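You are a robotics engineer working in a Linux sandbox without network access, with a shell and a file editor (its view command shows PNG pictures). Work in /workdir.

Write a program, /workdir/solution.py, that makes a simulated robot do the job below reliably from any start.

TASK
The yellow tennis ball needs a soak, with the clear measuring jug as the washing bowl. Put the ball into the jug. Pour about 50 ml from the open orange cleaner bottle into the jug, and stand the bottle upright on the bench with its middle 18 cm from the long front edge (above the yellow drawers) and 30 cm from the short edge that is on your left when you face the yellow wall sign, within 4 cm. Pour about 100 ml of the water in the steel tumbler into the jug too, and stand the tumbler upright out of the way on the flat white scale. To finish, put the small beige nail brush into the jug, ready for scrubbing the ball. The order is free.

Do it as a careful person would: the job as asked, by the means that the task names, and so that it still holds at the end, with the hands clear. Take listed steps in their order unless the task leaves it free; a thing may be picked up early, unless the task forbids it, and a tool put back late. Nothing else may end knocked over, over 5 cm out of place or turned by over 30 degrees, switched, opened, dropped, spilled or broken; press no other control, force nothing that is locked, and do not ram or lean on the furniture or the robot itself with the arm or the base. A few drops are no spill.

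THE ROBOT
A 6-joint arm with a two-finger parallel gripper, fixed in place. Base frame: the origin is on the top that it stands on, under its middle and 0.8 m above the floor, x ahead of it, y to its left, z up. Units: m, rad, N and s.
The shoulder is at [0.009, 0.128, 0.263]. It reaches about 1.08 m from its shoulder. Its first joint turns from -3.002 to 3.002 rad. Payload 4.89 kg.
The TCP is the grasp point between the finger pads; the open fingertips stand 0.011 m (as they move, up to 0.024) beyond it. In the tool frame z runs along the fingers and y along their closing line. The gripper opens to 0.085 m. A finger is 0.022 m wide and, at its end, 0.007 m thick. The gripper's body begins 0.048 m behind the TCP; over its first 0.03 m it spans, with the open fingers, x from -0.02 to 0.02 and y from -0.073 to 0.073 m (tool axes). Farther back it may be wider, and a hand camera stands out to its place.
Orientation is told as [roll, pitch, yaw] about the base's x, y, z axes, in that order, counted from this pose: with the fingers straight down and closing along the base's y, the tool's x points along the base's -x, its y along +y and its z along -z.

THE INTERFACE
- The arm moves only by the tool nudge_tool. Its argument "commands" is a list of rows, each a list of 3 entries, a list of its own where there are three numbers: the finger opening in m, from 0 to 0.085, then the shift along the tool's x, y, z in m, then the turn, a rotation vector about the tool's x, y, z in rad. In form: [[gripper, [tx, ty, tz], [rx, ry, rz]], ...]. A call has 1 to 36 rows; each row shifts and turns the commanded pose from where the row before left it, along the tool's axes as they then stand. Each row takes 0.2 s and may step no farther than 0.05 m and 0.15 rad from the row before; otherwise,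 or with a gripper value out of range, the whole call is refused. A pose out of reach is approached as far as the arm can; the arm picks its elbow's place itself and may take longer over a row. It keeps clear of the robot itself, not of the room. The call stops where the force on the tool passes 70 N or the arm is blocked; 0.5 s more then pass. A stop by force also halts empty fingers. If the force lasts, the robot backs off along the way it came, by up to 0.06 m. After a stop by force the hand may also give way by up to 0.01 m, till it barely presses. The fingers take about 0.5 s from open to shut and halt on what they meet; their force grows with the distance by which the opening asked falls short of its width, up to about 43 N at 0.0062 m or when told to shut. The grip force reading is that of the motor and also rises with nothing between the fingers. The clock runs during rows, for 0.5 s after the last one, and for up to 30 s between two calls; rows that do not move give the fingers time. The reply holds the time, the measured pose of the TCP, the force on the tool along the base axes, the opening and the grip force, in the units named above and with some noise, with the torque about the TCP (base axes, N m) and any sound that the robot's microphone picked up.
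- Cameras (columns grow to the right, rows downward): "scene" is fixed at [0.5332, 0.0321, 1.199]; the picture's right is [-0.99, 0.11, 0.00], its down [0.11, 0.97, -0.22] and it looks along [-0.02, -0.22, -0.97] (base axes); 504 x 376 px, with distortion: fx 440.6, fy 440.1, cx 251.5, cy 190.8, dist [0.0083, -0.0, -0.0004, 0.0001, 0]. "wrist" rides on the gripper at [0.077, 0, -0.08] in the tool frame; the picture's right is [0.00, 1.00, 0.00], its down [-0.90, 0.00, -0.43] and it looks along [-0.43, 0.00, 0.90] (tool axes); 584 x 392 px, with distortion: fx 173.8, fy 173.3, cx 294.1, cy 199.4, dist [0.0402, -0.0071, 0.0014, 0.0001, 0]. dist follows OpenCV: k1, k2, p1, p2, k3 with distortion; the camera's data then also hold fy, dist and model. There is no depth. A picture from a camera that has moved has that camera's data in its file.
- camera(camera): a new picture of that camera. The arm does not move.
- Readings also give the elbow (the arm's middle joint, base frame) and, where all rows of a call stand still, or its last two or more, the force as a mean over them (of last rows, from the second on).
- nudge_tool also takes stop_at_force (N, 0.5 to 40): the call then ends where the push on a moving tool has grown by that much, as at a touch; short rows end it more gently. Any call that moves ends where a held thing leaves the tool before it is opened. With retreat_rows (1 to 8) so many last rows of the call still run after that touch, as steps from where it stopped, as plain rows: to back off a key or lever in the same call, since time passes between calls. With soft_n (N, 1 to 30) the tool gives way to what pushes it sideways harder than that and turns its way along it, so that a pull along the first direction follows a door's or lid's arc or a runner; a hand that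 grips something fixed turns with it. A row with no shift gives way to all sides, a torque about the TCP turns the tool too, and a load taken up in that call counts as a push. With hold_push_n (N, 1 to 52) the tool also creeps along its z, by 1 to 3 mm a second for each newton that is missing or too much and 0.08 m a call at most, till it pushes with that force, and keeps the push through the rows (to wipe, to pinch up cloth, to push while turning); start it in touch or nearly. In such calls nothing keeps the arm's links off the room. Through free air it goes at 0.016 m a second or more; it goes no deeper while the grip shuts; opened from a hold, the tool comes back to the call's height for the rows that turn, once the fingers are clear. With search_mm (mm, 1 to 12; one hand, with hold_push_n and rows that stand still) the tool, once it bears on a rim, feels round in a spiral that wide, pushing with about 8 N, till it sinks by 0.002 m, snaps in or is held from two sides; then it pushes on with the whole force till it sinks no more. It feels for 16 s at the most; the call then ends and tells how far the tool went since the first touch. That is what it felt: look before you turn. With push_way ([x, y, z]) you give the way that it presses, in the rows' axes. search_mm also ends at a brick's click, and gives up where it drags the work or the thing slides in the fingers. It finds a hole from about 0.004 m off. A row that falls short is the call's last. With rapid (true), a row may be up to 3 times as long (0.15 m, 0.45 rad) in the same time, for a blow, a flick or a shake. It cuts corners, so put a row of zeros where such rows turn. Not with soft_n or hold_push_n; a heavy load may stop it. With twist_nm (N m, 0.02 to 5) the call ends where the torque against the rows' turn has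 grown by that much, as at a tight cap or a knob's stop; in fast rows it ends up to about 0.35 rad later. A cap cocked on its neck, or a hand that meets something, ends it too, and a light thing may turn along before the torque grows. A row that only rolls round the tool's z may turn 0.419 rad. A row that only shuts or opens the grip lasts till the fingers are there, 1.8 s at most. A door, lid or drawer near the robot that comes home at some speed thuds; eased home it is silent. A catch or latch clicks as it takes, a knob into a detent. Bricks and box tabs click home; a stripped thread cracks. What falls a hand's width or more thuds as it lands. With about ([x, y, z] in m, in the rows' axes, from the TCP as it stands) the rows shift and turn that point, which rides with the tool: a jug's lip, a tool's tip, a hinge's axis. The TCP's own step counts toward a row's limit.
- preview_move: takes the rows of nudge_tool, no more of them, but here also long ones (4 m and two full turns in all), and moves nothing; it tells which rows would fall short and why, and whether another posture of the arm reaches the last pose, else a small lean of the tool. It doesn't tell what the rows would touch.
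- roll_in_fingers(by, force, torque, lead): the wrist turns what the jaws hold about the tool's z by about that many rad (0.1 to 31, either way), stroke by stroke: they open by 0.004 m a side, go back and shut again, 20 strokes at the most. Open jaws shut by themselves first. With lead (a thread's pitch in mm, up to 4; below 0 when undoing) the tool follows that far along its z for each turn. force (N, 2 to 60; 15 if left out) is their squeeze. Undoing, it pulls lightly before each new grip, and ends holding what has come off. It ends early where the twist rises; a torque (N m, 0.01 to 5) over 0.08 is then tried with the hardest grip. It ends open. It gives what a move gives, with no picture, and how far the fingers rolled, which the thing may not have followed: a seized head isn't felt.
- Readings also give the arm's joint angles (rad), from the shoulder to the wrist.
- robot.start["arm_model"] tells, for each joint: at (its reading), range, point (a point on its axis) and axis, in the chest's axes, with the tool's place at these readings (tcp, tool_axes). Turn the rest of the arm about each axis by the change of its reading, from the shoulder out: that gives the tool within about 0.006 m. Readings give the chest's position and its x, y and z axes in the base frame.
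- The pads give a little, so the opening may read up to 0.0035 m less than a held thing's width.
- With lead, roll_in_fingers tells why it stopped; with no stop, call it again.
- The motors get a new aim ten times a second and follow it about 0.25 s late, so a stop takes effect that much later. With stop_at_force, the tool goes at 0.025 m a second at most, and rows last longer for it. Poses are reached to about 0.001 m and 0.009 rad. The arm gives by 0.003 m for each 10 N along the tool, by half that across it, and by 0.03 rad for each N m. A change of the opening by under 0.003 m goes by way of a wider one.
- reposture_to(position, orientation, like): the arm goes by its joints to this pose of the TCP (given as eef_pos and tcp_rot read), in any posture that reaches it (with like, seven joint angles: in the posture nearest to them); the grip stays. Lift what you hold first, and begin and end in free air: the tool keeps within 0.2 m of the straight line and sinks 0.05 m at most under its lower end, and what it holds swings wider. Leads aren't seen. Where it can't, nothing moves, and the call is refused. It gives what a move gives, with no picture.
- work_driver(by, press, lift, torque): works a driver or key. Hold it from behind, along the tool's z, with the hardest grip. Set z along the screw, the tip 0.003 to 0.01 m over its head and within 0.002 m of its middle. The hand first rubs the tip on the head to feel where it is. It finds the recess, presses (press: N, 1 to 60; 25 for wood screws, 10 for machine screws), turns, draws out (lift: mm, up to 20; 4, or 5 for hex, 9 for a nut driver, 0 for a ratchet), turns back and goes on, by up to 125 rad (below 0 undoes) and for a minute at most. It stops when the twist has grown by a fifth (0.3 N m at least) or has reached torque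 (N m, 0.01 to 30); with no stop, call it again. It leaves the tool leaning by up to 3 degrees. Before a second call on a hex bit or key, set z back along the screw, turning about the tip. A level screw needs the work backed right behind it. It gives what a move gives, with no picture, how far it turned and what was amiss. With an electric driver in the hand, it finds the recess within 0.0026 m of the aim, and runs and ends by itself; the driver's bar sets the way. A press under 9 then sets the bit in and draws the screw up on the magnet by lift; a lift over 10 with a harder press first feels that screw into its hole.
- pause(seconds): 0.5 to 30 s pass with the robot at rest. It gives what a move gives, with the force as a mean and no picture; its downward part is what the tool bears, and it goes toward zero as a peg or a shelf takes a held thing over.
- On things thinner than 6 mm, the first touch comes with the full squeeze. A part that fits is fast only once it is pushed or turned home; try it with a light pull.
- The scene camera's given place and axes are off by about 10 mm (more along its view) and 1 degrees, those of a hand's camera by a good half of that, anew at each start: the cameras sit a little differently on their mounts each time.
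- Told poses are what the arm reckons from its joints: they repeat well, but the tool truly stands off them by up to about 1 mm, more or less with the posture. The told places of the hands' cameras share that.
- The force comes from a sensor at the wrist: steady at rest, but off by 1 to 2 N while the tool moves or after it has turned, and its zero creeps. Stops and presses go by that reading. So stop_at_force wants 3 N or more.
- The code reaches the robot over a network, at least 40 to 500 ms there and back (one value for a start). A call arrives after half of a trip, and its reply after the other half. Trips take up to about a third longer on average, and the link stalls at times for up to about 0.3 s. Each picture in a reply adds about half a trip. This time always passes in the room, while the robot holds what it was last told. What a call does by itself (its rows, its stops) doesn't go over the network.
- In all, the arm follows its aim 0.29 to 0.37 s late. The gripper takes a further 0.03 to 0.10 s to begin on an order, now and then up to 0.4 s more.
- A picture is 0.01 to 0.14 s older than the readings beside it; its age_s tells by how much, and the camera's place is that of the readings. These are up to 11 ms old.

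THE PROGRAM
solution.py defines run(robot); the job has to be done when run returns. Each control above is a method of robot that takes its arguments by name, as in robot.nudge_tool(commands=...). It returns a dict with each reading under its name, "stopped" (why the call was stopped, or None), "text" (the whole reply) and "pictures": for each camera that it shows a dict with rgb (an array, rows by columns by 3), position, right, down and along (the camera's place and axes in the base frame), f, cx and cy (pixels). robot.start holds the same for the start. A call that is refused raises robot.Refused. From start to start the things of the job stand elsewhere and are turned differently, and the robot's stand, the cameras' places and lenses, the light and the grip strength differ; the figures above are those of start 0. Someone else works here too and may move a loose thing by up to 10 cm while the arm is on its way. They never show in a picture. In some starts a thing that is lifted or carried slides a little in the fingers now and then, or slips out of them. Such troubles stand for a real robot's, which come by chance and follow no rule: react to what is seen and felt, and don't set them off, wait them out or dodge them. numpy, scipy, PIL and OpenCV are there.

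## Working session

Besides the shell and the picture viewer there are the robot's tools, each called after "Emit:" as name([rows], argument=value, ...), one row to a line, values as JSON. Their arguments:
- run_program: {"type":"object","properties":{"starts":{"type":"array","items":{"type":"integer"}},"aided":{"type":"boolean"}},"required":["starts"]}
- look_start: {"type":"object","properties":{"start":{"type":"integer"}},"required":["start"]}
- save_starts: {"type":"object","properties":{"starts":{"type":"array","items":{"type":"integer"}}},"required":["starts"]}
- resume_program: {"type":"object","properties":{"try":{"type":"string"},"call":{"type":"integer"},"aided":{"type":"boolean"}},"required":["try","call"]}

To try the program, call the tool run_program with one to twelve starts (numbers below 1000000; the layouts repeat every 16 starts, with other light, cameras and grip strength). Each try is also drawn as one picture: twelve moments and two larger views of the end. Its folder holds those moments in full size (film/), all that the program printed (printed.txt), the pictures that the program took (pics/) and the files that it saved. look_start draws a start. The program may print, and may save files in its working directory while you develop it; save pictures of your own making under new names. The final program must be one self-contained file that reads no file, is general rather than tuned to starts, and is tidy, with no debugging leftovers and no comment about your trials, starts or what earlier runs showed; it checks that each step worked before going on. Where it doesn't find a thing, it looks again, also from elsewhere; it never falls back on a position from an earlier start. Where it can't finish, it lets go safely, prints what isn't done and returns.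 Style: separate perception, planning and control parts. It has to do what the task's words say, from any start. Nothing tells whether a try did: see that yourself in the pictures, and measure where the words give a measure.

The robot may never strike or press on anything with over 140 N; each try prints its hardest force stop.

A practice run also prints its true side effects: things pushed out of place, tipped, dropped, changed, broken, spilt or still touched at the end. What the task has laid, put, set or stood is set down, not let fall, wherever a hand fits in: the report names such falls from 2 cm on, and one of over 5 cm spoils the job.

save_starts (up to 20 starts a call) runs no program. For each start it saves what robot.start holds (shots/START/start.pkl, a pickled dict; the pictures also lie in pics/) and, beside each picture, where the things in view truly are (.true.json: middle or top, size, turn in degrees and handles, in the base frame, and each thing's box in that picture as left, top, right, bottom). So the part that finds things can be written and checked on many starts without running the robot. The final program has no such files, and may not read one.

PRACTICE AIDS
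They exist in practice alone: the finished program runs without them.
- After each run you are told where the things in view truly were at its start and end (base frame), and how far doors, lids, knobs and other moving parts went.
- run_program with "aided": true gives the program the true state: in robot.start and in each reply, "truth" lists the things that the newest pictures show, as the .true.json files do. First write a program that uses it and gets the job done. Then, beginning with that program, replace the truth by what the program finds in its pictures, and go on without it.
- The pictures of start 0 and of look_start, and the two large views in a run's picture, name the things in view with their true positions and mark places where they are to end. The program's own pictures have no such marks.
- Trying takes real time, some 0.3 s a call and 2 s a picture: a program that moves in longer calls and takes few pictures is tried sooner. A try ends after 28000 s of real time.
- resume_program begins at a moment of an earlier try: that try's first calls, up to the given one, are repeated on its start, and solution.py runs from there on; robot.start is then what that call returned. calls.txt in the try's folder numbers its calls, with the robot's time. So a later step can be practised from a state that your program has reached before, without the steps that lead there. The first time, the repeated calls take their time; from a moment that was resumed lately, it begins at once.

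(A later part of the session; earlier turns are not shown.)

```bash
cd /workdir && cat src/h_ctrl.py src/k_job.py
```

```text
# ======================================================================================
# Control
# ======================================================================================

ROW_TIME = 0.2
MAX_ROWS = 36


class Slipped(Mishap):
    """What the hand held has left it."""

    def __init__(self, kind):
        super().__init__(f"the {kind.name} slipped out of the fingers")
        self.kind = kind


class Blocked(Mishap):
    """The hand did not get where it was sent."""

    def __init__(self, reason, goal):
        super().__init__(reason)
        self.goal = goal


@dataclass(frozen=True)
class Pace:
    speed: float
    turn_speed: float


FREE, CARRY, GENTLE = Pace(0.2, 0.6), Pace(0.12, 0.4), Pace(0.06, 0.2)
CREEP, FEEL = Pace(0.012, 0.1), Pace(0.008, 0.1)


class Hand:
    """Moves the arm along paths, works the fingers and takes pictures."""

    def __init__(self, robot, kinematics):
        self.robot, self.kinematics = robot, kinematics
        self.opening = FULL_OPENING
        self.load = None
        self._take(robot.start)
        self.pose = self._measured_pose()
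        self.camera = Camera(robot.start["pictures"]["wrist"], self.position, self.axes)

    def _take(self, reply):
        self.reading = reply
        self.position = np.array(reply["eef_pos"], float)
        self.axes = Rotation.from_euler("xyz", reply["tcp_rot"]).as_matrix() * [-1, 1, -1]
        self.width = reply["gripper_width"]

    def _measured_pose(self):
        return self.kinematics.unwound(Pose.from_axes(self.position, self.axes))

    def _send(self, poses, **options):
        """One call through these poses; tells why it was stopped, if it was."""
        rows, position, axes = [], self.position, self.axes
        for pose in poses:
            rows.append([float(self.opening), ((pose.position - position) @ axes).tolist(),
                         turn_between(axes, pose.axes).tolist()])
            position, axes = pose.position, pose.axes
        try:
            self._take(self.robot.nudge_tool(commands=rows, **options))
        except self.robot.Refused as refusal:
            raise Blocked(f"a move was refused: {refusal}", poses[-1]) from refusal
        stopped = self.reading["stopped"]
        short = (np.linalg.norm(self.position - position) > 0.008
                 or np.linalg.norm(turn_between(self.axes, axes)) > 0.05)
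        self.pose = self._measured_pose() if stopped or short else poses[-1]
        self._check_load(stopped)
        return stopped or ("the arm fell short" if short else None)

    def _check_load(self, stopped):
        if self.load and ("left the tool" in (stopped or "")
                          or self.width < GRIPS[self.load.kind].widths[0]):
            kind, self.load = self.load.kind, None
            raise Slipped(kind)

    @staticmethod
    def _timed(path, pace):
        """Lists of one pose for each row, call by call, that ease in and out along a path."""
        table = np.array([np.append(pose.position, pose.angles) for pose in path])
        steps = np.diff(table, axis=0)
        times = np.append(0, np.cumsum(1e-6 + np.maximum(
            np.linalg.norm(steps[:, :3], axis=1) / pace.speed,
            np.linalg.norm(steps[:, 3:], axis=1) / pace.turn_speed)))
        calls = math.ceil(times[-1] / ROW_TIME / (MAX_ROWS - 4))
        count = math.ceil(times[-1] / ROW_TIME / calls) + 2
        speeds = np.minimum(np.minimum(np.arange(count), np.arange(count)[::-1]) + 1, 3)
        shares = np.append(np.cumsum(speeds) / speeds.sum(), 1.0)
        for call in range(calls):
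            moments = (call + shares) * times[-1] / calls
            rows = np.column_stack([np.interp(moments, times, column) for column in table.T])
            yield [Pose(row[:3], *row[3:]) for row in rows]

    def follow(self, path, pace, touch=None):
        """Goes along a path. With a touch force it may end early, and tells whether it did."""
        if (np.allclose(path[0].position, path[-1].position, atol=1e-4)
                and np.allclose(path[0].angles, path[-1].angles, atol=1e-4)):
            return False
        options = {"stop_at_force": touch} if touch else {}
        for poses in self._timed(path, pace):
            stopped = self._send(poses, **options)
            if stopped and touch and "as was asked" in stopped:
                return True
            if stopped:
                self._retrace(path)
                raise Blocked(stopped, path[-1])
        return False

    def _retrace(self, path):
        """Goes back to the start of a path that the hand has got stuck on."""
        reached = np.argmin([np.linalg.norm(pose.position - self.position) + 0.1 * np.linalg.norm(
            turn_between(pose.axes, self.axes)) for pose in path])
        here = replace(self.pose, heading=path[reached].heading
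                       + wrap(self.pose.heading - path[reached].heading))
        for poses in self._timed([here] + path[:max(reached, 1)][::-1], GENTLE):
            if self._send(poses):
                break

    def move(self, goal, pace, touch=None, pivot=np.zeros(3)):
        goal = replace(goal, heading=self.pose.heading + wrap(goal.heading - self.pose.heading))
        return self.follow(line(self.pose, goal, pivot), pace, touch)

    def travel(self, goal, planner):
        for path in planner.route(self.pose, goal, planner.body(self.width, self.load)):
            self.follow(path, CARRY if self.load else FREE)

    def holds(self, kind):
        return self.load is not None and self.load.kind is kind

    def set_opening(self, opening, steps=1):
        """Shuts or opens the fingers; in several steps it goes more softly."""
        for self.opening in np.linspace(self.width, opening, steps + 1)[1:].clip(0, FULL_OPENING):
            self._send([self.pose] * (4 if steps == 1 else 1))

    def wait(self, seconds):
        self._take(self.robot.pause(seconds=seconds))
        self._check_load(self.reading["stopped"])

    def look(self):
        view = View(self.robot.camera(camera="wrist")["pictures"]["wrist"], self.camera, self.width)
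        if self.load:
            view.clear &= view.uncovered(self.load.hulls(), 10)
        return view


# ======================================================================================
# The job: its steps
# ======================================================================================

BOTTLE_FROM_LEFT, BOTTLE_FROM_FRONT = 0.30, 0.18
NEAR_GOAL = 0.027
TRIES, NEW_GRIPS = 8, 3


class Sagged(Mishap):
    """The load lies badly in the fingers, and has to be taken anew."""


class Job:
    """Each step can begin again after a mishap, and returns once its result has been checked."""

    def __init__(self, robot):
        self.hand = Hand(robot, Kinematics(robot.start))
        self.scout = Scout(self.hand)
        self.full, self.left = {}, {}  # what each dose's vessel held at first, and holds now
        self.first_grip = None  # how the load lay in the fingers when it was taken
        self.new_grips = Counter()

    @property
    def planner(self):
        return self.scout.planner

    # ---- taking and letting go ---------------------------------------------------------

    def take(self, kind):
        hand, grip = self.hand, GRIPS[kind]
        if hand.holds(kind):
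            return
        self.put_back()
        grasp, approach = self.planner.grasp(self.scout.where(kind), hand.pose)
        hand.opening = grip.opening
        hand.travel(grasp.shifted(approach[0]), self.planner)
        try:
            self.close_in(kind, grasp, approach)
        except Mishap:
            hand.set_opening(grip.opening)
            hand.move(grasp.shifted(approach[0]), GENTLE)
            raise
        hand.load = Load.taken(self.scout.things[kind], hand.pose)
        self.track(standing=True)
        self.first_grip = hand.load
        self.scout.room.forget(kind)
        hand.move(hand.pose.shifted(0.02 * UP), CREEP)
        hand.move(hand.pose.shifted((LIFT - 0.02) * UP), GENTLE)

    def close_in(self, kind, grasp, approach):
        """Goes in step by step, aiming anew by a picture at each, and shuts the fingers."""
        hand, grip, first = self.hand, GRIPS[kind], self.scout.things[kind]
        for shift in approach[1:] + [np.zeros(3)]:
            self.scout.watch(kind)
            thing = self.scout.things[kind]
            aim = replace(grasp, position=thing.to_base(first.to_own(grasp.position)),
                          heading=grasp.heading + thing.yaw - first.yaw)
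            if hand.move(aim.shifted(shift), GENTLE, touch=7 if shift[2] < 0.05 else None):
                if np.linalg.norm(hand.position - aim.position) > 0.007:
                    self.scout.in_doubt.add(kind)
                    raise Mishap(f"the hand touched something on its way to the {kind.name}")
                hand.move(hand.pose.shifted(0.1 * approach[-1]), CREEP)
        hand.set_opening(grip.squeeze)
        if not grip.widths[0] < hand.width < grip.widths[1]:
            self.scout.in_doubt.add(kind)
            raise Mishap(f"the fingers missed the {kind.name}")

    def track(self, view=None, standing=False):
        """Sees how a held vessel lies in the fingers. Gives how much is in it, if that shows."""
        hand = self.hand
        for dose in (CLEANER, WATER):
            if hand.holds(dose.vessel):
                load, amount = dose.in_hand(view or hand.look(), hand.load, standing)
                hand.load = load or hand.load
                return amount
        return None

    def check_grip(self):
        """It is a mishap, some times over, if the load has slid or turned far in the fingers."""
        load, first = self.hand.load, self.first_grip
        if ((np.linalg.norm(load.grasp_point - first.grasp_point) > 0.012
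             or abs(load.upright_lean - first.upright_lean) > 12 * DEG)
                and self.new_grips[load.kind] < NEW_GRIPS):
            self.new_grips[load.kind] += 1
            raise Sagged(f"the {load.kind.name} has slid in the fingers")

    def set_down(self, goal, support=None):
        """Lowers the held thing until it is felt to stand, and lets go of it."""
        hand, kind = self.hand, self.hand.load.kind
        pose, clear = self.planner.set_down(hand.load, goal, hand.pose, support)
        place = pose.to_base(hand.load.foot)
        hand.travel(pose.shifted(LIFT * UP), self.planner)
        for height in (0.09, 0.05, 0.04):
            self.track()
            pose = hand.load.standing(place, pose.heading)
            hand.move(pose.shifted(height * UP), GENTLE)
        if not self.feel_down(pose):
            self.scout.in_doubt.update([support] if support else [])
            raise Blocked(f"the {kind.name} was not felt to stand", pose)
        hand.load = None
        hand.set_opening(GRIPS[kind].opening)
        self.scout.note(Thing(kind, place, pose.heading))
        hand.move(hand.pose.shifted(clear), GENTLE)

    def feel_down(self, pose):
        """Whether the load comes to bear at a pose, or twice at the same height a little above."""
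        last = math.inf
        for _ in range(4):
            if not self.hand.move(pose.shifted(-0.015 * UP), FEEL, touch=3.5):
                return False
            above = self.hand.position[2] - pose.position[2]
            if above < 0.01 or (above < 0.04 and abs(above - last) < 0.003):
                return True
            last = above
        return False

    def put_back(self):
        """Frees the hand by standing what it holds where that was taken from."""
        if self.hand.load:
            self.set_down(self.scout.things[self.hand.load.kind].foot, None)

    # ---- pouring -----------------------------------------------------------------------

    def tilt(self, pour, tilt, pace=GENTLE):
        self.hand.follow(pour.path(self.hand.load, self.hand.pose, tilt), pace)

    def gauge(self, pour, stops, before):
        """Tilts from stop to stop, and gives the amounts that the pictures there show."""
        amounts = []
        for stop in stops:
            self.tilt(pour, stop * DEG)
            view = self.hand.look()
            amounts.append(self.track(view))
            if before:
                self.check_grip()
                if stop < 65 and self.scout.watch(JUG, view):
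                    pour.jug = self.scout.things[JUG]
        return [amount for amount in amounts if amount is not None]

    def let_run(self, pour, tilt):
        """Keeps the vessel at a tilt, even if it sags in the grip, while the liquid runs out."""
        hand = self.hand
        self.tilt(pour, tilt - 8 * DEG)
        self.track()
        for _ in range(4):
            self.tilt(pour, tilt, CREEP)
            end = hand.reading["time"] + pour.dose.seconds
            while True:
                hand.wait(1.5)
                self.track()
                if hand.load.tilt(hand.axes) < tilt - 0.4 * DEG:
                    break
                if hand.reading["time"] > end:
                    return

    def measure_out(self, pour):
        """Pours, gauges what is left, and tops up until the dose is out."""
        dose = pour.dose
        amounts = self.gauge(pour, dose.way_down, True)
        if amounts:
            self.left[dose] = np.median(amounts)
            self.full.setdefault(dose, self.left[dose])
        if dose not in self.full:
            raise Sagged(f"the {dose.liquid} does not show in the {dose.vessel.name}")
        wanted = aim = self.full[dose] - dose.amount
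        for _ in range(4):
            if self.left[dose] < wanted + dose.tolerance:
                return
            self.let_run(pour, dose.tilt_to_keep(aim))
            expected = self.left[dose] = dose.keeps(self.hand.load.tilt(self.hand.axes))
            self.left[dose] = np.median(self.gauge(pour, dose.way_back, False) + [expected])
            aim = expected - 0.8 * (self.left[dose] - wanted)
        raise Failure(f"too little {dose.liquid} runs out")

    # ---- the steps ---------------------------------------------------------------------

    def pour(self, dose):
        hand = self.hand
        self.scout.where(JUG)
        self.take(dose.vessel)
        self.track()
        self.check_grip()
        pour = Pour.plan(self.planner, dose, hand.load, self.scout.where(JUG), hand.pose)
        hand.travel(pour.pose(hand.load, 0).shifted(0.04 * UP), self.planner)
        self.track()
        self.check_grip()
        hand.move(pour.pose(hand.load, 0), GENTLE)
        try:
            self.measure_out(pour)
        finally:
            if hand.load:
                self.tilt(pour, 0)
        poured = self.full[dose] - self.left[dose]
        print(f"Poured about {poured:.0f} ml of {dose.liquid}.")
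        if poured > dose.amount + 2 * dose.tolerance:
            raise Failure(f"too much {dose.liquid} ran out")

    def goal_of(self, kind):
        """Where a vessel is to stand, and the thing that it stands on."""
        if kind is BOTTLE:
            return self.scout.bench.point(BOTTLE_FROM_LEFT, BOTTLE_FROM_FRONT), None
        return self.scout.where(SCALE).to_base(SCALE_PAN), SCALE

    def at_goal(self, kind):
        return (not self.hand.holds(kind)
                and distance(self.scout.where(kind).foot, self.goal_of(kind)[0]) < NEAR_GOAL)

    def stand(self, kind):
        scout, support = self.scout, self.goal_of(kind)[1]
        if not self.at_goal(kind):
            self.take(kind)
            if support:
                scout.visit(support, 0.35)
            self.set_down(*self.goal_of(kind))
        view = scout.visit(kind, 0.45).view
        if support:
            scout.watch(support, view)
        if not self.at_goal(kind):
            raise Mishap(f"the {kind.name} stands off its place")

    def see_cleaner(self):
        if not self.scout.shows_in_jug(cleaner_likeness, 0.005):
            raise Failure("no cleaner shows in the jug")

    def put_in_jug(self, kind):
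        hand, scout = self.hand, self.scout
        if kind in scout.in_doubt and scout.shows_in_jug(kind.likeness, 0.06):
            return
        self.take(kind)
        pose = self.planner.release(hand.load, scout.where(JUG), hand.pose)
        hand.travel(pose.shifted(0.12 * UP), self.planner)
        for height in (0.06, 0.0):
            before = scout.things[JUG].foot
            scout.watch(JUG)
            pose = pose.shifted(scout.things[JUG].foot - before)
            if hand.move(pose.shifted(height * UP), GENTLE, touch=4):
                break
        if hand.position[2] > pose.position[2] + 0.015:
            hand.move(pose.shifted(0.12 * UP), GENTLE)
            scout.in_doubt.add(JUG)
            raise Sagged(f"the {kind.name} did not go into the jug's mouth")
        hand.load = None
        hand.set_opening(0.072 if kind is BALL else 0.048, 3)
        scout.lose(kind, pose.position)
        hand.move(pose.shifted(0.12 * UP), GENTLE)
        if not scout.shows_in_jug(kind.likeness, 0.06):
            raise Mishap(f"the {kind.name} does not show in the jug")

    # ---- the whole ---------------------------------------------------------------------

    def recover(self, mishap):
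        """Gets the hand into free air again."""
        hand = self.hand
        if isinstance(mishap, Slipped):
            hand.set_opening(GRIPS[mishap.kind].opening)
            self.scout.lose(mishap.kind, hand.position)
        if isinstance(mishap, Blocked) and self.planner:
            self.planner.shunned.append(mishap.goal)
        if isinstance(mishap, Sagged):
            self.put_back()
        if isinstance(mishap, (Slipped, Blocked)):
            hand.move(hand.pose.raised_to(0.3), GENTLE)
            hand.wait(2)

    def persist(self, step, *arguments):
        """Does a step, anew after each mishap. Gives the reason if it stays undone."""
        self.scout.false_alarms.clear()
        mishap = None
        for _ in range(TRIES):
            try:
                if mishap:
                    self.recover(mishap)
                step(*arguments)
                return None
            except Mishap as new_mishap:
                mishap = new_mishap
                print(f"Trying again, since {mishap}.")
            except Failure as failure:
                return failure
        return mishap

    def run(self):
        failure = self.persist(self.scout.survey)
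        if failure:
            print(f"Nothing is done, since {failure}.")
            return
        steps = (("pour the cleaner", self.pour, CLEANER),
                 ("stand the bottle", self.stand, BOTTLE),
                 ("see the cleaner in the jug", self.see_cleaner),
                 ("pour the water", self.pour, WATER),
                 ("stand the tumbler", self.stand, TUMBLER),
                 ("put the ball in", self.put_in_jug, BALL),
                 ("put the brush in", self.put_in_jug, BRUSH),
                 ("stand the bottle", self.stand, BOTTLE),
                 ("stand the tumbler", self.stand, TUMBLER),
                 ("free the hand", self.put_back))
        outcomes = {name: self.persist(*step) for name, *step in steps}
        for name, failure in outcomes.items():
            if failure:
                print(f"Not done: {name}, since {failure}.")
        if not any(outcomes.values()):
            print("The job is done.")


def run(robot):
    Job(robot).run()
```

```bash
cd /workdir && cat src/e_held.py src/j_scout.py
```

```text
# ======================================================================================
# Perception: what the hand holds, and the liquids
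# ======================================================================================

NEAREST_SIGHT = 0.018  # the camera does not show what is nearer


@dataclass(frozen=True)
class Load:
    """A held thing: its foot and its axes in the tool frame."""
    kind: Kind
    foot: np.ndarray
    axes: np.ndarray

    @classmethod
    def taken(cls, thing, pose):
        """A thing as it lies between the shut fingers, which centre it and turn it their way."""
        pose = replace(pose, cant=0.0)
        foot = pose.to_tool(thing.foot) * [1, 0, 1]
        return cls(thing.kind, foot, pose.axes.T @ turn(pose.heading * UP))

    @property
    def upright_lean(self):
        """The lean of the hand at which the thing stands upright."""
        return math.atan2(self.axes[0, 2], -self.axes[2, 2])

    def to_tool(self, own_points):
        return self.foot + own_points @ self.axes.T

    @property
    def grasp_point(self):
        """In the thing's own axes."""
        return -self.foot @ self.axes

    def moved(self, shift, pitch=0.0, roll=0.0, pivot=np.zeros(3)):
        """Shifted in the fingers along its own axes, and turned about a point of the tool."""
        rotation = turn([roll, pitch, 0.0])
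        return Load(self.kind, pivot + rotation @ (self.foot + self.axes @ shift - pivot),
                    rotation @ self.axes)

    def up(self, hand_axes_):
        """The room's vertical in the thing's own axes."""
        return (hand_axes_ @ self.axes)[2]

    def tilt(self, hand_axes_):
        return math.acos(np.clip(self.up(hand_axes_)[2], -1, 1))

    def hulls(self):
        return [self.to_tool(hull) for hull in self.kind.hulls]

    def standing(self, place, heading):
        """The hand pose that stands the thing on a place."""
        return Pose.putting(self.foot, place, heading, self.upright_lean)


def snap(view, curve, edges, start, spread, windows):
    """Fits a curve, given as points by curve(values), to the edges in a picture.

    edges(pixels) tells the edge strength along rows of pixels that cross the curve outward.
    The values are kept near their start by their spread. The search narrows by the windows,
    in pixels. Gives the values and the share of the visible curve that lies on an edge.
    """
    values = np.array(start, float)
    beside_palm = view.uncovered(hand_hulls(view.opening)[-1:], 2)
    for window in windows:
        pixels = view.project(curve(values))
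        tangents = np.gradient(pixels, axis=0)
        normals = tangents[:, ::-1] * [1, -1] / (np.linalg.norm(tangents, axis=1)[:, None] + 1e-9)
        normals *= np.sign(((pixels - pixels.mean(0)) * normals).sum())
        offsets = np.arange(-window - 3, window + 3.1, 0.5)
        across = pixels[:, None] + offsets[:, None] * normals[:, None]
        visible = ndimage.minimum_filter1d(sample_pixels(beside_palm, across), 9) > 0.99
        visible &= view.depth(curve(values))[:, None] > NEAREST_SIGHT
        strength = edges(across) * visible * (np.abs(offsets) <= window)
        best = np.clip((strength / (1 + (offsets / window) ** 2)).argmax(1), 1, len(offsets) - 2)
        before, peak, after = (strength[np.arange(len(best)), best + k] for k in (-1, 0, 1))
        found = offsets[best] + np.clip(
            0.25 * (before - after) / np.minimum(before - 2 * peak + after, -1e-9), -0.5, 0.5)
        weights = np.clip(peak, 0, 1)

        def misses(trial):
            return ((view.project(curve(trial)) - pixels) * normals).sum(1) - found

        def misfit(trial):
            tolerance = max(0.5, window / 6)
            miss = misses(trial) / tolerance
            robust = np.sign(miss) * np.sqrt(weights * np.log1p(miss ** 2))
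            return np.append(robust, (trial - start) / spread)

        values = optimize.least_squares(misfit, values, x_scale=spread, max_nfev=30).x
    on_edge = (np.abs(misses(values)) < 1.2) & (weights > 0.25)
    return values, on_edge.sum() / (visible[:, len(offsets) // 2].sum() + 5)


def falling_edges(image, usual):
    """Edge strength as the outward drop of an image, as a share of the usual drop."""
    def edges(across):
        return -ndimage.gaussian_filter1d(sample_pixels(image, across), 2, axis=1, order=1) / usual
    return edges


def mouth_edges(view, far):
    """Edge strength as the end of the orange on the far rows, and as any change on the others."""
    rgb = cv2.GaussianBlur(view.rgb, (0, 0), 0.8)

    def edges(across):
        colours = sample_pixels(rgb, across)
        orange = np.percentile(colours[..., 0] - colours[..., 1], 75, axis=1).clip(15, None)
        slope = ndimage.gaussian_filter1d(colours, 1.5, axis=1, order=1) / orange[:, None, None]
        beyond = np.roll(colours, -6, axis=1) + 3
        ends = (slope[..., 1] - slope[..., 0]) * ramp(beyond[..., 1] / beyond[..., 0], 0.62, 0.75)
        return np.where(far[:, None], ends, np.linalg.norm(slope, axis=-1)) / 0.06
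    return edges


def fit_rim(view, load, rim, edges, spread, windows, pivot=np.zeros(3)):
    """A held vessel moved so that its rim lies on the picture's edges, and how much of it does.

    The spread tells how freely it shifts along its three axes, pitches and rolls.
    """
    def moved(values):
        change = values * spread
        return load.moved(change[:3], *change[3:], pivot)

    values, share = snap(view, lambda values: view.from_tool(moved(values).to_tool(rim)), edges,
                         np.zeros(5), np.ones(5), windows)
    return moved(values), share


def bottle_in_hand(view, load, standing):
    """The held bottle as the rim of its mouth shows it, and its weight; None if not seen.

    While it stands it is upright, and only its place between the flat pads is open. After that
    it can slide down and swing about them.
    """
    rim = ring(BOTTLE_MOUTH, BOTTLE_HEIGHT, 120)
    edges = mouth_edges(view, rim[:, 0] > -0.3 * BOTTLE_MOUTH)
    spread = (0.004, 0.003, 0.004, 0, 0) if standing else (0, 0.002, 0.004, 0.05, 0)
    pads = -0.005 * load.axes[:, 2]  # the middle of where they bear
    best, top = fit_rim(view, load, rim, edges, spread, (4, 2), pads)
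    for slide, sag in product((0, 0.008, 0.02, 0.035), (0,) if standing else (0, 7, 14, 21, -7)):
        if top > 0.66:
            break
        found, share = fit_rim(view, load.moved(-slide * UP, sag * DEG, 0, pads), rim, edges,
                               spread, (30, 14, 6, 3), pads)
        if share > top + 0.08:
            best, top = found, share
    return (best, bottle_weight(view, best)) if top > 0.45 else (None, None)


def bottle_weight(view, load):
    """The weight in g of the nearly level bottle, or None if its blue cleaner does not show.

    Through the mouth the camera sees how far the cleaner has run up the bottle's shoulder.
    """
    off_axis = np.arange(0.04, 0.017, -0.0001)
    shoulder = np.column_stack([off_axis, np.zeros_like(off_axis), 0.2473 - off_axis / 0.541])
    camera = ((view.position - view.hand_position) @ view.hand_axes - load.foot) @ load.axes
    for z in (BOTTLE_HEIGHT, 0.217):  # the line of sight has to pass both ends of the neck
        passing = camera + (shoulder - camera) * (camera[2] - z) / (camera[2] - shoulder[:, 2:])
        shoulder = shoulder[np.linalg.norm(passing[:, :2], axis=1) < BOTTLE_MOUTH - 0.001]
    past = load.tilt(view.hand_axes) / DEG - 84
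    if len(shoulder) < 30 or not -5 < past < 3:
        return None
    strips = shoulder + np.array([[[0, y, 0]] for y in (-0.0015, 0, 0.0015)])
    red, _, blue = view.sample(cv2.GaussianBlur(view.rgb, (0, 0), 0.7),
                               view.from_tool(load.to_tool(strips))).mean(0).T
    shallow = np.argmax(red > blue) - 8
    if not 0 < shallow < len(red) - 20 or blue[:shallow].mean() < 1.2 * red[:shallow].mean():
        return None
    tip = shallow + ndimage.gaussian_filter1d(blue, 3, order=1)[shallow:shallow + 26].argmin()
    return 323 - 19.3 * past - (17.4 - 0.3 * past) * (1000 * shoulder[tip, 0] - 28)


def tumbler_bore(z):
    return 0.0248 + 0.095 * z


def water_under(height, tilt):
    """The ml that the tilted tumbler holds under a surface which meets its axis at a height."""
    z = np.linspace(0.004, TUMBLER_HEIGHT, 200)
    chord = np.clip((height - z) / max(math.tan(tilt), 1e-6) / tumbler_bore(z), -1, 1)
    wet = math.pi / 2 + np.arcsin(chord) + chord * np.sqrt(1 - chord ** 2)
    return 1.02e6 * (wet * tumbler_bore(z) ** 2).mean() * np.ptp(z)


def tumbler_in_hand(view, load, standing):
    """The held tumbler, and the ml of water in it; None for what is not seen.

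    Its rim gives its place, and the level waterline gives its lean.
    """
    rim = np.roll(ring(TUMBLER_RIM, TUMBLER_HEIGHT, 120), 27, 0)[:55]  # not before the fingers
    light = np.log(cv2.GaussianBlur(view.rgb.mean(-1), (0, 0), 0.7) + 10)
    edges = falling_edges(-light, 0.05)
    best, top = None, 0.5
    for down, out in product((0, 0.012, 0.024), (0, 0.012, -0.012, 0.024)):
        found, share = fit_rim(view, load.moved(np.array([out, 0, -down])), rim, edges,
                               (0.003, 0.002, 0.004, 0, 0), (14, 8, 4, 2))
        share -= 3 * np.linalg.norm(found.foot - load.foot)
        if share > top:
            best, top = found, share
        if top > 0.8:
            break
    if standing or best is None or best.tilt(view.hand_axes) > 42 * DEG:
        return best, None
    return fit_waterline(view, best, falling_edges(light, 0.04))


def fit_waterline(view, load, edges):
    """The tumbler turned about its rim so that its waterline fits, and the ml under that line."""
    def leaning(values):
        return load.moved(np.zeros(3), *values[1:], load.to_tool(TUMBLER_HEIGHT * UP))

    def waterline(values):
        up, circle = leaning(values).up(view.hand_axes), ring(1, 0, 72)
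        rise = circle @ up / up[2]
        z = (values[0] - tumbler_bore(0) * rise) / (1 + (tumbler_bore(1) - tumbler_bore(0)) * rise)
        z = np.clip(z, 0.004, TUMBLER_HEIGHT)[:, None]
        return view.from_tool(leaning(values).to_tool(circle * tumbler_bore(z) + z * UP))

    for pitch, window in ((0, 5), (0, 12), (0.15, 10), (-0.15, 10)):
        fits = [snap(view, waterline, edges, np.array([height, pitch, 0]),
                     np.array([0.01, 0.05, 0.04]), (window, 3, 2))
                for height in np.arange(0.025, 0.09, 0.012)]
        values, share = max(fits, key=lambda fit: fit[1] * (fit[0][0] > 0.018))
        if share > 0.82:
            return leaning(values), water_under(values[0], leaning(values).tilt(view.hand_axes))
    return load, None


# ======================================================================================
# The job: looking around
# ======================================================================================

KINDS = (BOTTLE, JUG, TUMBLER, SCALE, BALL, BRUSH)
LEAST_MATCH = 0.25
SAME_PLACE = 0.008
# Camera spots: along the bench from the arm, inward from the front edge, and high.
SURVEY_SPOTS = ((0.25, 0.48, 0.5), (0.52, 0.5, 0.55), (0.78, 0.42, 0.48), (0.85, 0.17, 0.45),
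                (0.75, -0.1, 0.48), (0.55, 0.18, 0.55), (0.5, -0.14, 0.5), (0.25, -0.1, 0.5),
                (0.27, 0.18, 0.47))


class Scout:
    """Takes the hand's camera round, and keeps track of where everything is."""

    def __init__(self, hand):
        self.hand, self.kinematics = hand, hand.kinematics
        self.bench = self.room = self.planner = None
        self.things = {}  # where each thing was last known to be
        self.in_doubt = set(KINDS)
        self.false_alarms = Counter()  # how often each was doubted, and found where it had been

    def survey(self):
        """Finds the bench, the camera's mount, the things and the clutter."""
        views, front, offset = self._first_look()
        left = np.cross(front, UP)
        self.bench = Bench(offset * front + (BENCH_LENGTH - 0.1) * left, front)
        self._map(np.full(self.bench.cells(MAP_STEP).shape[:2], TALLEST_CLUTTER / 1.1))
        for shift in (np.zeros(3), 0.07 * left + 0.04 * UP, 0.07 * front - 0.05 * left):
            views += self._tour(shift)
            try:
                rough = find_bench(views, front, offset)
                calibrate_mount(self.hand.camera, views, rough)
                self.bench = find_bench(views, rough.front, rough.corner @ rough.front)
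                break
            except Failure as failure:
                print(f"Looking again, since {failure}.")
        else:
            raise Failure("the bench could not be measured")
        colours = [Colours(view, self.bench) for view in views]
        for kind in KINDS:
            self._search(kind, colours)
        self._map(clutter_heights(colours, self.bench, MAP_STEP))

    def _first_look(self):
        """Views from high above the start, turning until the front edge is in sight."""
        hand = self.hand
        views = [hand.look()]
        wrist = -self.kinematics.hand_length * UP
        place, heading = at_height(hand.pose.to_base(wrist), 0.68), hand.pose.heading
        for spin in (0, 0.8, 1.6, 2.4):
            hand.move(Pose.putting(wrist, place, heading + spin, CAMERA_PITCH), FREE, pivot=wrist)
            views.append(hand.look())
            with suppress(Failure):
                return views, *find_front_edge(views)
        raise Failure("the bench's front edge is not in sight")

    def _map(self, heights):
        self.room = Room(self.bench, heights, self.things.values())
        self.planner = Planner(self.kinematics, self.room)

    def _tour(self, shift):
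        """Views of the whole bench."""
        bench, pivot = self.bench, self.kinematics.pivot
        spots = [bench.point(bench.from_left(pivot) - along, inward) + z * UP + shift
                 for along, inward, z in SURVEY_SPOTS]
        cells = bench.cells(0.05).reshape(-1, 3)
        reach = np.linalg.norm((cells - pivot)[:, :2], axis=1)
        return list(self._views(spots, cells[(reach > 0.15) & (reach < 1.25)]))

    def _views(self, spots, targets):
        """Views of the target points from those of the camera spots that are in reach."""
        hand = self.hand
        view = hand.look()
        for spot in spots:
            with suppress(NoRoom, Blocked):
                hand.travel(self.planner.look(spot, targets, view, hand.pose, hand.load),
                            self.planner)
                yield hand.look()

    def _search(self, kind, colours):
        if not colours:
            return
        thing = find_thing(kind, colours, self.bench.cells(0.01))
        scale = self.things.get(SCALE)
        if kind in GRIPS and scale and (np.abs(scale.to_own(thing.foot)[:2]) < 0.08).all():
            thing = Finder(kind, colours).refine(
                replace(thing, foot=at_height(thing.foot, SCALE_SIZE[2])))
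        if (thing.match or 0) > LEAST_MATCH:
            self.note(thing)

    def note(self, thing):
        self.things[thing.kind] = thing
        self.in_doubt.discard(thing.kind)
        self.room.note(thing)

    def lose(self, kind, place):
        """Notes that a thing has left the hand somewhere above a place."""
        self.things[kind] = Thing(kind, at_height(place, 0))
        self.in_doubt.add(kind)

    def where(self, kind):
        """A thing where it stands. One in doubt is looked for nearby, then all over the bench."""
        if kind not in self.in_doubt:
            return self.things[kind]
        last = self.things.get(kind)
        for attempt in range(0 if last else 1, 3):
            if attempt == 0:
                targets = np.vstack([ring(0.15, z, 8) for z in (0, 0.1)])
                views = self._views(last.foot + ring(0.15, 0.47, 5), last.foot + targets)
            else:
                views = self._tour(0.06 * level(attempt * math.pi))
            self._search(kind, [Colours(view, self.bench) for view in views])
            if kind not in self.in_doubt:
                if last and distance(last.foot, self.things[kind].foot) < SAME_PLACE:
                    self.false_alarms[kind] += 1
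                return self.things[kind]
        raise Failure(f"the {kind.name} is not to be seen")

    def watch(self, kind, view=None):
        """Follows a thing by a new picture, and tells whether enough of it is in sight for that.

        It is a mishap if it is not where it was.
        """
        thing = self.things[kind]
        finder = Finder(kind, [Colours(view or self.hand.look(), self.bench)])
        seen = finder.refine(thing)
        if seen.match is None:
            return False
        rival = finder.search(thing.foot + grid((-0.12, -0.12), (0.12, 0.12), 0.01), 1)
        leeway = 1 + self.false_alarms[kind]
        if (seen.match < max(kind.faintest, 0.6 * (rival.match or 0)) / leeway
                or distance(seen.foot, thing.foot) > SAME_PLACE * leeway):
            self.in_doubt.add(kind)
            raise Mishap(f"the {kind.name} does not show where it was")
        self.note(replace(seen, foot=(thing.foot + seen.foot) / 2,
                          yaw=thing.yaw + (seen.yaw - thing.yaw) / 3))
        return True

    def visit(self, kind, height):
        """Looks at a thing from above, or from beside that where a load would hide it."""
        foot, hand = self.where(kind).foot, self.hand
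        spots = sorted(foot + ring(0.18 if hand.load else 0.06, height + 0.05, 6),
                       key=lambda spot: distance(spot, hand.position))
        spots = spots if hand.load else [foot + height * UP] + spots
        for view in self._views(spots, foot + ring(0.1, 0.05, 12)):
            if self.watch(kind, view):
                return Colours(view, self.bench)
        raise NoRoom(f"there is no room to look at the {kind.name}")

    def shows_in_jug(self, likeness, z):
        colours = self.visit(JUG, 0.4)
        return area_in_jug(self.things[JUG], colours, likeness, z) > 6e-4
```

```bash
cd /workdir && cat src/g_plan.py
```

```text
# ======================================================================================
# Planning
# ======================================================================================

MAP_STEP = 0.005
ROOMY = 0.04  # more clearance than this makes no pose better
LINK_RADIUS, TRUNK_RADIUS = 0.06, 0.11
FOREARM_RADIUS, FOREARM_GUARD = 0.04, 0.069  # the arm keeps its gripper outside the guard
ROBOT_PLATE = np.array([[x, y, z] for x in (-0.25, 0.13) for y in (-0.24, 0.14) for z in (0, 0.11)])
MAST, MAST_GUARD = np.array([-0.115, -0.175]), 0.11  # the mast that stands on the robot's plate
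CAMERA_BODY = np.array([[x, y, z] for x in (0.03, 0.102) for y in (-0.023, 0.023)
                        for z in (-0.108, -0.075)])
APPROACH = (0.2, 0.14, 0.09, 0.045)  # the hand looks at a thing from these distances
LIFT = 0.17
EASY_LEAN = 35 * DEG  # up to this lean the hand can take any heading


@dataclass(frozen=True)
class Posture:
    joints: np.ndarray
    links: np.ndarray  # points on the middle line of the forearm and the wrist
    forearm: np.ndarray  # those of them that a sharply bent hand can meet, set closely
    trunk: np.ndarray  # points on the middle line of the column and the upper arm


class Kinematics:
    """Closed-form postures of the arm, with the elbow up."""

    def __init__(self, start):
        model = start["arm_model"]
        points = np.array(model["point"]) + start["chest position"]
        axes = np.array(model["axis"])
        self.pivot = points[0]
        self.upper_arm = np.linalg.norm(np.cross(points[3] - points[1], axes[1]))
        self.forearm = np.linalg.norm(np.cross(points[4] - points[3], axes[1]))
        self.side_offset = (points[5] - points[0]) @ axes[1]
        self.wrist_link = abs((points[6] - points[5]) @ axes[5])
        self.hand_length = (np.add(model["tcp"], start["chest position"]) - points[5]) @ axes[6]
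        self.ranges = np.array(model["range"])[[0, 1, 3, 4, 5, 6]] + [0.08, -0.08]
        self.ranges[2] = 0.4, 2.68  # keeps the elbow from stretching and from folding

    def solve(self, pose):
        """The posture for a hand pose, or None if it is out of reach."""
        axes = pose.axes
        along = axes[:, 2]
        wrist = pose.position - self.hand_length * along - self.pivot
        radius = math.hypot(wrist[0], wrist[1])
        if radius < self.side_offset + 0.05:
            return None
        base = bearing(wrist) - math.asin(self.side_offset / radius)
        out, side = level(base), level(base + math.pi / 2)
        bend = math.acos(side @ along)
        back = side * math.cos(bend) - along
        pitch = math.atan2(back @ out, back[2])
        link = out * math.cos(pitch) - UP * math.sin(pitch)
        knuckle = wrist - self.wrist_link * link
        r, z = knuckle @ out, knuckle[2]
        cosine = (r * r + z * z - self.upper_arm ** 2 - self.forearm ** 2) / (
            2 * self.upper_arm * self.forearm)
        if abs(cosine) > 1 or r < 0.08:
            return None
        elbow = math.acos(cosine)
        shoulder = math.atan2(r, z) - math.atan2(self.forearm * math.sin(elbow),
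                                                 self.upper_arm + self.forearm * cosine)
        roll = math.atan2(axes[:, 0] @ np.cross(link, along), -axes[:, 0] @ link)
        joints = np.array([base, shoulder, elbow, shoulder + elbow - pitch, bend, roll])
        if (joints < self.ranges[:, 0]).any() or (joints > self.ranges[:, 1]).any():
            return None
        chain = [self.upper_arm * (out * math.sin(shoulder) + UP * math.cos(shoulder)),
                 out * r + UP * z, knuckle, wrist, wrist + 0.09 * along]
        upper_arm = np.linspace(0, chain[0], 11) + self.side_offset * side
        links = np.linspace(chain[:-1], chain[1:], 7).reshape(-1, 3)
        moving = np.vstack([upper_arm, np.linspace(upper_arm[-1], chain[0], 5), links])
        if np.linalg.norm((self.pivot + moving)[:, :2] - MAST, axis=1).min() < MAST_GUARD:
            return None
        forearm = np.linspace(chain[:2], chain[1:3], 20).reshape(-1, 3)
        trunk = np.vstack([np.linspace(-self.pivot[2] * UP, 0.05 * UP, 8), upper_arm])
        return Posture(joints, *(self.pivot + points for points in (links, forearm, trunk)))

    def unwound(self, pose):
        """The same pose with the heading that the last joint reaches without passing its stop."""
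        wrist = pose.position - self.hand_length * pose.axes[:, 2] - self.pivot
        radius = max(math.hypot(wrist[0], wrist[1]), self.side_offset)
        base = bearing(wrist) - math.asin(self.side_offset / radius)
        return replace(pose, heading=base + (pose.heading - base) % math.tau)


def surface_points(hulls, spacing=0.012):
    """A thinned-out cloud of the corners of convex bodies and of the lines between them."""
    points = []
    for hull in hulls:
        count = min(int(np.linalg.norm(np.ptp(hull, axis=0)) / spacing) + 2, 12)
        few = hull[::1 + len(hull) // 40]
        points += [hull, np.linspace(few[:, None], few[None, :], count).reshape(-1, 3)]
    points = np.vstack(points)
    return points[np.unique(np.round(points / spacing), axis=0, return_index=True)[1]]


class Solid:
    """A convex body that tells a lower bound of the distance to it."""

    def __init__(self, corners):
        self.faces = np.unique(spatial.ConvexHull(corners).equations.round(4), axis=0)
        self.centre = corners.mean(0)
        self.radius = np.linalg.norm(corners - self.centre, axis=1).max()

    def distances(self, points):
        ways = np.linalg.norm(points - self.centre, axis=1) - self.radius
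        near = ways < 0.1
        ways[near] = (points[near] @ self.faces[:, :3].T + self.faces[:, 3]).max(1)
        return ways


def solids_of(thing):
    hulls = thing.hulls()
    if thing.kind is JUG:
        hulls.append(thing.to_base(np.vstack([JUG_HANDLE + [0.004, y, 0] for y in (-0.012, 0.012)]
                                             + [[[-0.072, 0, JUG_HEIGHT]]])))
    return [Solid(hull) for hull in hulls]


class Room:
    """All that the arm has to keep clear of: walls, clutter and the things of the job."""

    def __init__(self, bench, heights, things):
        self.bench = bench
        self.solids = {}
        self.plate = Solid(ROBOT_PLATE)
        cells = bench.cells(MAP_STEP).reshape(-1, 3) + 0.016 * UP
        known = self.plate.distances(cells) < 0.015
        for thing in things:
            self.note(thing)
            margin = 0.025 if thing.kind in GRIPS else 0.012
            known |= self.solids[thing.kind][0].distances(cells) < margin
        heights = np.where(known.reshape(heights.shape), 0, heights)
        heights = ndimage.grey_closing(ndimage.grey_opening(heights, 3), 6)
        levels = np.arange(0, TALLEST_CLUTTER + 0.06, MAP_STEP)
        free = levels >= 1.1 * heights[..., None]
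        self.field = MAP_STEP * np.where(free, ndimage.distance_transform_edt(free) - 0.5,
                                         0.5 - ndimage.distance_transform_edt(~free))

    def note(self, thing):
        self.solids[thing.kind] = solids_of(thing)

    def forget(self, kind):
        self.solids.pop(kind, None)

    def distances(self, points, ignore=()):
        """How far these points are from the nearest obstacle, the bench top aside."""
        along, across = self.bench.from_left(points), self.bench.from_front(points)
        index = np.array([along, across, points[:, 2]]) / MAP_STEP
        inside = np.clip(index, 0, np.array(self.field.shape)[:, None] - 1)
        mapped = ndimage.map_coordinates(self.field, inside, order=1)
        beyond = np.linalg.norm(index - inside, axis=0) * MAP_STEP
        ways = [np.where(beyond > 0, np.hypot(mapped, beyond), mapped),
                along, BENCH_DEPTH - 0.02 - across, self.plate.distances(points)]
        ways += [solid.distances(points) for kind, solids in self.solids.items()
                 if kind not in ignore for solid in solids]
        return np.min(ways, axis=0)


@dataclass(frozen=True)
class Grip:
    """How a kind of thing is taken."""
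    height: float  # of the grasp point
    leans: tuple  # in degrees, the best first
    opening: float  # on the way in and out
    squeeze: float  # the opening that is asked while it is held
    widths: tuple  # the opening that is read while it is held
    shorts: tuple = (0.0,)  # how far the grasp point may stay short of the thing's axis
    cants: tuple = (0,)  # in degrees


GRIPS = {
    BOTTLE: Grip(0.148, (58,), FULL_OPENING, 0.0, (0.052, 0.067), (0.003,)),
    TUMBLER: Grip(0.077, (35,), FULL_OPENING, 0.0, (0.056, 0.074)),
    BALL: Grip(0.035, (0, 15, 30, 45), FULL_OPENING, 0.05, (0.0505, 0.067)),
    BRUSH: Grip(0.032, (0, 15, 30, 45), 0.056, 0.0, (0.028, 0.044), (0.0, 0.02, -0.02),
                (0, 12, -12, 24, -24)),
}


def line(start, goal, pivot=np.zeros(3)):
    """Poses that take a point of the tool along a straight line while the hand turns evenly."""
    ends = [np.append(pose.to_base(pivot), pose.angles) for pose in (start, goal)]
    count = int((np.abs(ends[1] - ends[0]) / [0.02, 0.02, 0.02, 0.1, 0.05, 0.05]).max()) + 2
    return [Pose.putting(pivot, row[:3], *row[3:]) for row in np.linspace(*ends, count)]


def swing(start, goal, pivot):
    """Poses that swing round the arm's first joint from one pose to another."""
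    ends = [np.array([bearing(p.position - pivot), distance(p.position, pivot), p.position[2],
                      *p.angles]) for p in (start, goal)]
    count = int((np.abs(ends[1] - ends[0]) / [0.04, 0.025, 0.025, 0.12, 0.1, 0.1]).max()) + 2
    return [Pose(at_height(pivot + radius * level(angle), z), *angles)
            for angle, radius, z, *angles in np.linspace(*ends, count)]


class Planner:
    """Chooses hand poses and routes that are in reach and keep clear of the room."""

    HEADINGS = np.arange(0, 360, 10) * DEG

    def __init__(self, kinematics, room):
        self.kinematics, self.room = kinematics, room
        self.gripper = surface_points(hand_hulls(FULL_OPENING))
        self.shunned = []  # poses that the hand did not get to

    @staticmethod
    def body(opening, load=None):
        """Points of the hand and of what it holds, in the tool frame."""
        return surface_points(hand_hulls(opening) + [CAMERA_BODY] + (load.hulls() if load else []))

    def meets_forearm(self, forearm, body):
        return (spatial.distance.cdist(forearm, self.gripper).min() < FOREARM_GUARD
                or spatial.distance.cdist(forearm, body).min() < FOREARM_RADIUS)

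    def clearance(self, poses, body, ignore=(), enough=-1.0):
        """The least clearance over some poses; -1 where one is out of reach or under enough.

        A nearly stretched elbow counts as little clearance.
        """
        least = 1.0
        for pose in poses:
            posture = self.kinematics.solve(pose)
            if posture is None:
                return -1.0
            points = pose.to_base(body)
            off_trunk = spatial.distance.cdist(points, posture.trunk).min() - TRUNK_RADIUS
            if off_trunk < 0 or self.meets_forearm(pose.to_tool(posture.forearm), body):
                return -1.0
            least = min(least, self.room.distances(points, ignore).min(), off_trunk + 0.015,
                        self.room.distances(posture.links).min() - LINK_RADIUS,
                        posture.links[:, 2].min() - LINK_RADIUS, 0.15 * posture.joints[2] - 0.045)
            if least < enough:
                return -1.0
        return least

    def best(self, options, body, ignore, what):
        """The best of some (poses, cost) options: the roomiest, with its cost taken off."""
        rooms, worths = [-0.008, 0.015, ROOMY], [-0.054, 0.015, ROOMY]
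        winner, top = None, -1.0
        options = [(poses, cost + 0.1 * self.setbacks(poses)) for poses, cost in options]
        for poses, cost in sorted(options, key=lambda option: option[1]):
            if ROOMY - cost <= top:
                break
            room = self.clearance(poses, body, ignore, np.interp(top + cost, worths, rooms))
            if room > -1 and np.interp(room, rooms, worths) - cost > top:
                winner, top = poses, np.interp(room, rooms, worths) - cost
        if winner is None:
            raise NoRoom(f"there is no room to {what}")
        return winner

    def setbacks(self, poses):
        """How often the hand has failed to get to a pose like one of these."""
        return sum(any(distance(pose.position, other.position) < 0.06
                       and np.abs(wrap(pose.angles - other.angles)).max() < 14 * DEG
                       for pose in poses) for other in self.shunned)

    def effort(self, pose, now):
        """A small cost for turning the hand far and for ending near the last joint's stop."""
        pose = self.kinematics.unwound(pose)
        from_stop = abs(wrap(pose.heading - bearing(pose.position - self.kinematics.pivot) + 0.2))
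        return 0.002 * abs(pose.heading - now.heading) + 0.01 * max(0.5 - from_stop, 0)

    def route(self, start, goal, body):
        """Paths that lead up, across and down, at the lowest height that is roomy."""
        if self.clearance([start], body) == -1:
            better = self.escape(start, body)
            return [line(start, better)] + self.route(better, goal, body)
        goal = self.kinematics.unwound(goal)
        at_ends = min(self.clearance([pose], body) for pose in (start, goal))
        found, top = None, min(0.005, at_ends - 0.005)
        for z in np.arange(min(start.position[2], goal.position[2]), 0.6, 0.03):
            first, last = start.raised_to(z), goal.raised_to(z)
            up, down = line(start, first), line(last, goal)
            if self.clearance(up + down, body) < min(0.01, at_ends - 0.003):
                break
            for across in self.crossings(first, last):
                room = self.clearance(across, body, enough=top)
                if room > max(top, -1) and self.unbroken(across):
                    found, top = [up, across, down], room
                    if top >= ROOMY:
                        return found
        if found is None:
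            self.shunned.append(goal)
            raise NoWay("there is no free way for the hand")
        return found

    def escape(self, start, body):
        """A pose well in reach that is near to one at the edge of it."""
        outward = level(bearing(start.position - self.kinematics.pivot))
        options = [([replace(start.shifted(way * outward + rise * UP), lean=start.lean + lean,
                             heading=start.heading + spin)],
                    0.3 * (abs(way) + rise) + 0.05 * (abs(lean) + abs(spin)))
                   for way, rise, lean, spin in product((0, -0.03, 0.03, -0.08, 0.08), (0, 0.04),
                                                        (0, -0.15, 0.15), (0, -0.2, 0.2))]
        return self.best(options, body, (), "move on")[0]

    def crossings(self, first, last):
        """A plain swing, and swings by way of a distance and a lean that let the hand turn."""
        pivot = self.kinematics.pivot
        z = max(first.position[2], last.position[2])
        inner = [replace(pose, position=at_height(
            pivot + 0.5 * level(bearing(pose.position - pivot)), z)) for pose in (first, last)]
        turned = [Pose(pose.position, *other.angles) for pose, other in zip(inner, inner[::-1])]
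        eased = [[replace(pose, lean=min(pose.lean, EASY_LEAN)) for pose in poses]
                 for poses in ((first, last), inner)]
        for stops in ([], turned[:1], turned[1:], inner, *eased):
            poses = [first, *stops, last]
            yield [first] + [pose for a, b in zip(poses, poses[1:])
                             for pose in swing(a, b, pivot)[1:]]

    def unbroken(self, path):
        rolls = [self.kinematics.solve(pose).joints[-1] for pose in path]
        return np.abs(np.diff(rolls)).max() < 1

    def look(self, spot, targets, view, now, load):
        """The pose that puts the camera at a spot and shows it most of the target points."""
        leans = np.array([12, 25, 38] if load else [0, 12, 25, 38]) * DEG
        options = []
        for heading, lean in product(self.HEADINGS[::2], leans):
            pose = Pose.putting(CAMERA_IN_TOOL, spot, heading, lean)
            seen = view.sees(view.from_tool(pose.to_tool(targets)))
            options.append(([pose], 0.05 * (1 - seen.mean()) + self.effort(pose, now)))
        return self.best(options, self.body(FULL_OPENING, load), (), "look from there")[0]

    @staticmethod
    def ways_in(pose, cost):
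        """Options that lead to a pose: the pose, the points of its approach, and a lift."""
        for slope, share in product({min(pose.lean, EASY_LEAN), pose.lean / 3}, (1.0, 0.7)):
            poses = [pose.backed_off(share * way, slope) for way in (0,) + APPROACH + (0.02,)]
            poses += [pose.shifted(rise * UP) for rise in (0.05, 0.1, LIFT)]
            yield poses, cost + 0.015 * (min(pose.lean, EASY_LEAN) - slope) + 0.02 * (1 - share)

    def grasp(self, thing, now):
        """A grasp, and the shifts from it to the points of its approach, the farthest first."""
        grip = GRIPS[thing.kind]
        headings = (thing.yaw, thing.yaw + math.pi) if thing.kind.turns else self.HEADINGS
        options = []
        for heading, lean, cant, short in product(headings, grip.leans, grip.cants, grip.shorts):
            height = grip.height + 2e-4 * abs(cant)
            pose = self.kinematics.unwound(Pose(thing.foot + height * UP - short * level(heading),
                                                heading, lean * DEG, cant * DEG))
            options += self.ways_in(pose, self.effort(pose, now) + 0.3 * abs(short)
                                    + 2e-4 * abs(lean - grip.leans[0]) + 7e-4 * abs(cant))
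        grasp, *approach = self.best(options, self.body(grip.opening), [thing.kind],
                                     f"take the {thing.kind.name}")
        return grasp, [pose.position - grasp.position for pose in approach[:len(APPROACH)]]

    def set_down(self, load, goal, now, support):
        """The pose that stands a load at or near a goal, and the shift that clears the hand."""
        options = []
        for heading, shift in product(self.HEADINGS, [np.zeros(3), *ring(0.018, 0, 6)]):
            pose = self.kinematics.unwound(load.standing(goal + shift, heading))
            options += self.ways_in(pose, self.effort(pose, now) + 1.5 * np.linalg.norm(shift))
        pose, clear, *_ = self.best(options, self.body(FULL_OPENING, load), [support],
                                    f"stand the {load.kind.name}")
        return pose, clear.position - pose.position

    def release(self, load, jug, now):
        """The pose that holds a load as deep in the jug as the hand's knuckles let it."""
        middle = np.vstack(load.hulls()).mean(0) * [1, 0, 0]
        place = at_height(jug.foot, JUG_HEIGHT - 0.012)
        options = []
        for heading in self.HEADINGS:
            pose = self.kinematics.unwound(Pose.putting(middle, place, heading, 0.0))
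            options.append(([pose, pose.shifted(0.12 * UP)], self.effort(pose, now)))
        return self.best(options, self.body(FULL_OPENING), [JUG], "reach into the jug")[0]


def bottle_keeps(tilt):
    return np.interp(tilt / DEG, (85, 92, 94, 95, 96, 98, 100, 104),
                     (500, 375, 359, 338, 318, 266, 222, 130))


def tumbler_keeps(tilt):
    return water_under(TUMBLER_HEIGHT - tumbler_bore(TUMBLER_HEIGHT) * math.tan(tilt), tilt) + 4


@dataclass(frozen=True, eq=False)
class Dose:
    """What is poured from a vessel, and how. Tilts are in degrees here."""
    liquid: str
    amount: float
    tolerance: float
    vessel: Kind
    lip: np.ndarray
    in_hand: object  # (View, Load) -> (the load as it is seen, how much is in it)
    keeps: object  # a tilt in rad -> how much stays in the vessel
    tilts: tuple  # the range in which it pours
    way_down: tuple  # the tilts at which the hand stops to look
    way_back: tuple
    seconds: float  # that the liquid takes to run out

    def tilt_to_keep(self, amount):
        tilts = np.linspace(*self.tilts, 200) * DEG
        return tilts[np.argmin([abs(self.keeps(tilt) - amount) for tilt in tilts])]


CLEANER = Dose("cleaner", 50, 12, BOTTLE, np.array([BOTTLE_MOUTH, 0, BOTTLE_LIP]), bottle_in_hand,
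               bottle_keeps, (88, 102), (50, 62, 76, 82, 84, 86), (84, 82.5, 81), 8)
WATER = Dose("water", 100, 10, TUMBLER, np.array([TUMBLER_RIM, 0, TUMBLER_HEIGHT]), tumbler_in_hand,
             tumbler_keeps, (45, 80), (4, 10), (36, 30), 5)


class Pour:
    """The hand poses that tilt a held vessel about its lip, just above the jug."""

    GAP = 0.02

    def __init__(self, dose, jug, heading):
        self.dose, self.jug, self.heading = dose, jug, heading
        self.own_points = surface_points(dose.vessel.hulls + [dose.lip[None]])
        self.hand_points = surface_points(hand_hulls(0.065))

    def pose(self, load, tilt):
        spot = at_height(self.jug.foot - 0.012 * level(self.heading), 0)
        pose = Pose.putting(load.to_tool(self.dose.lip), spot, self.heading,
                            load.upright_lean - tilt)
        points = pose.to_base(np.vstack([load.to_tool(self.own_points), self.hand_points]))
        beyond_rim = np.linalg.norm((points - self.jug.foot)[:, :2], axis=1) - JUG_RIM - 0.04
        needed = JUG_HEIGHT + self.GAP - np.clip(beyond_rim, 0, 0.02) - points[:, 2]
        return pose.shifted(needed.max() * UP)

    def path(self, load, now, tilt):
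        first = load.upright_lean - now.lean
        tilts = np.linspace(first, tilt, int(abs(tilt - first) / (2 * DEG)) + 2)
        return [now] + [self.pose(load, between) for between in tilts[1:]]

    @classmethod
    def plan(cls, planner, dose, load, jug, now):
        """Chooses the side to pour from, with room to spare for a vessel that sags in the grip."""
        pour = cls(dose, jug, 0.0)
        options = []
        for pour.heading in planner.HEADINGS:
            poses = [pour.pose(load, tilt) for tilt in np.linspace(0, dose.tilts[1] + 4, 7) * DEG]
            options.append((poses, planner.effort(poses[0], now)))
        poses = planner.best(options, planner.body(0.065, load), [JUG], "pour")
        pour.heading = planner.kinematics.unwound(poses[0]).heading
        return pour
```

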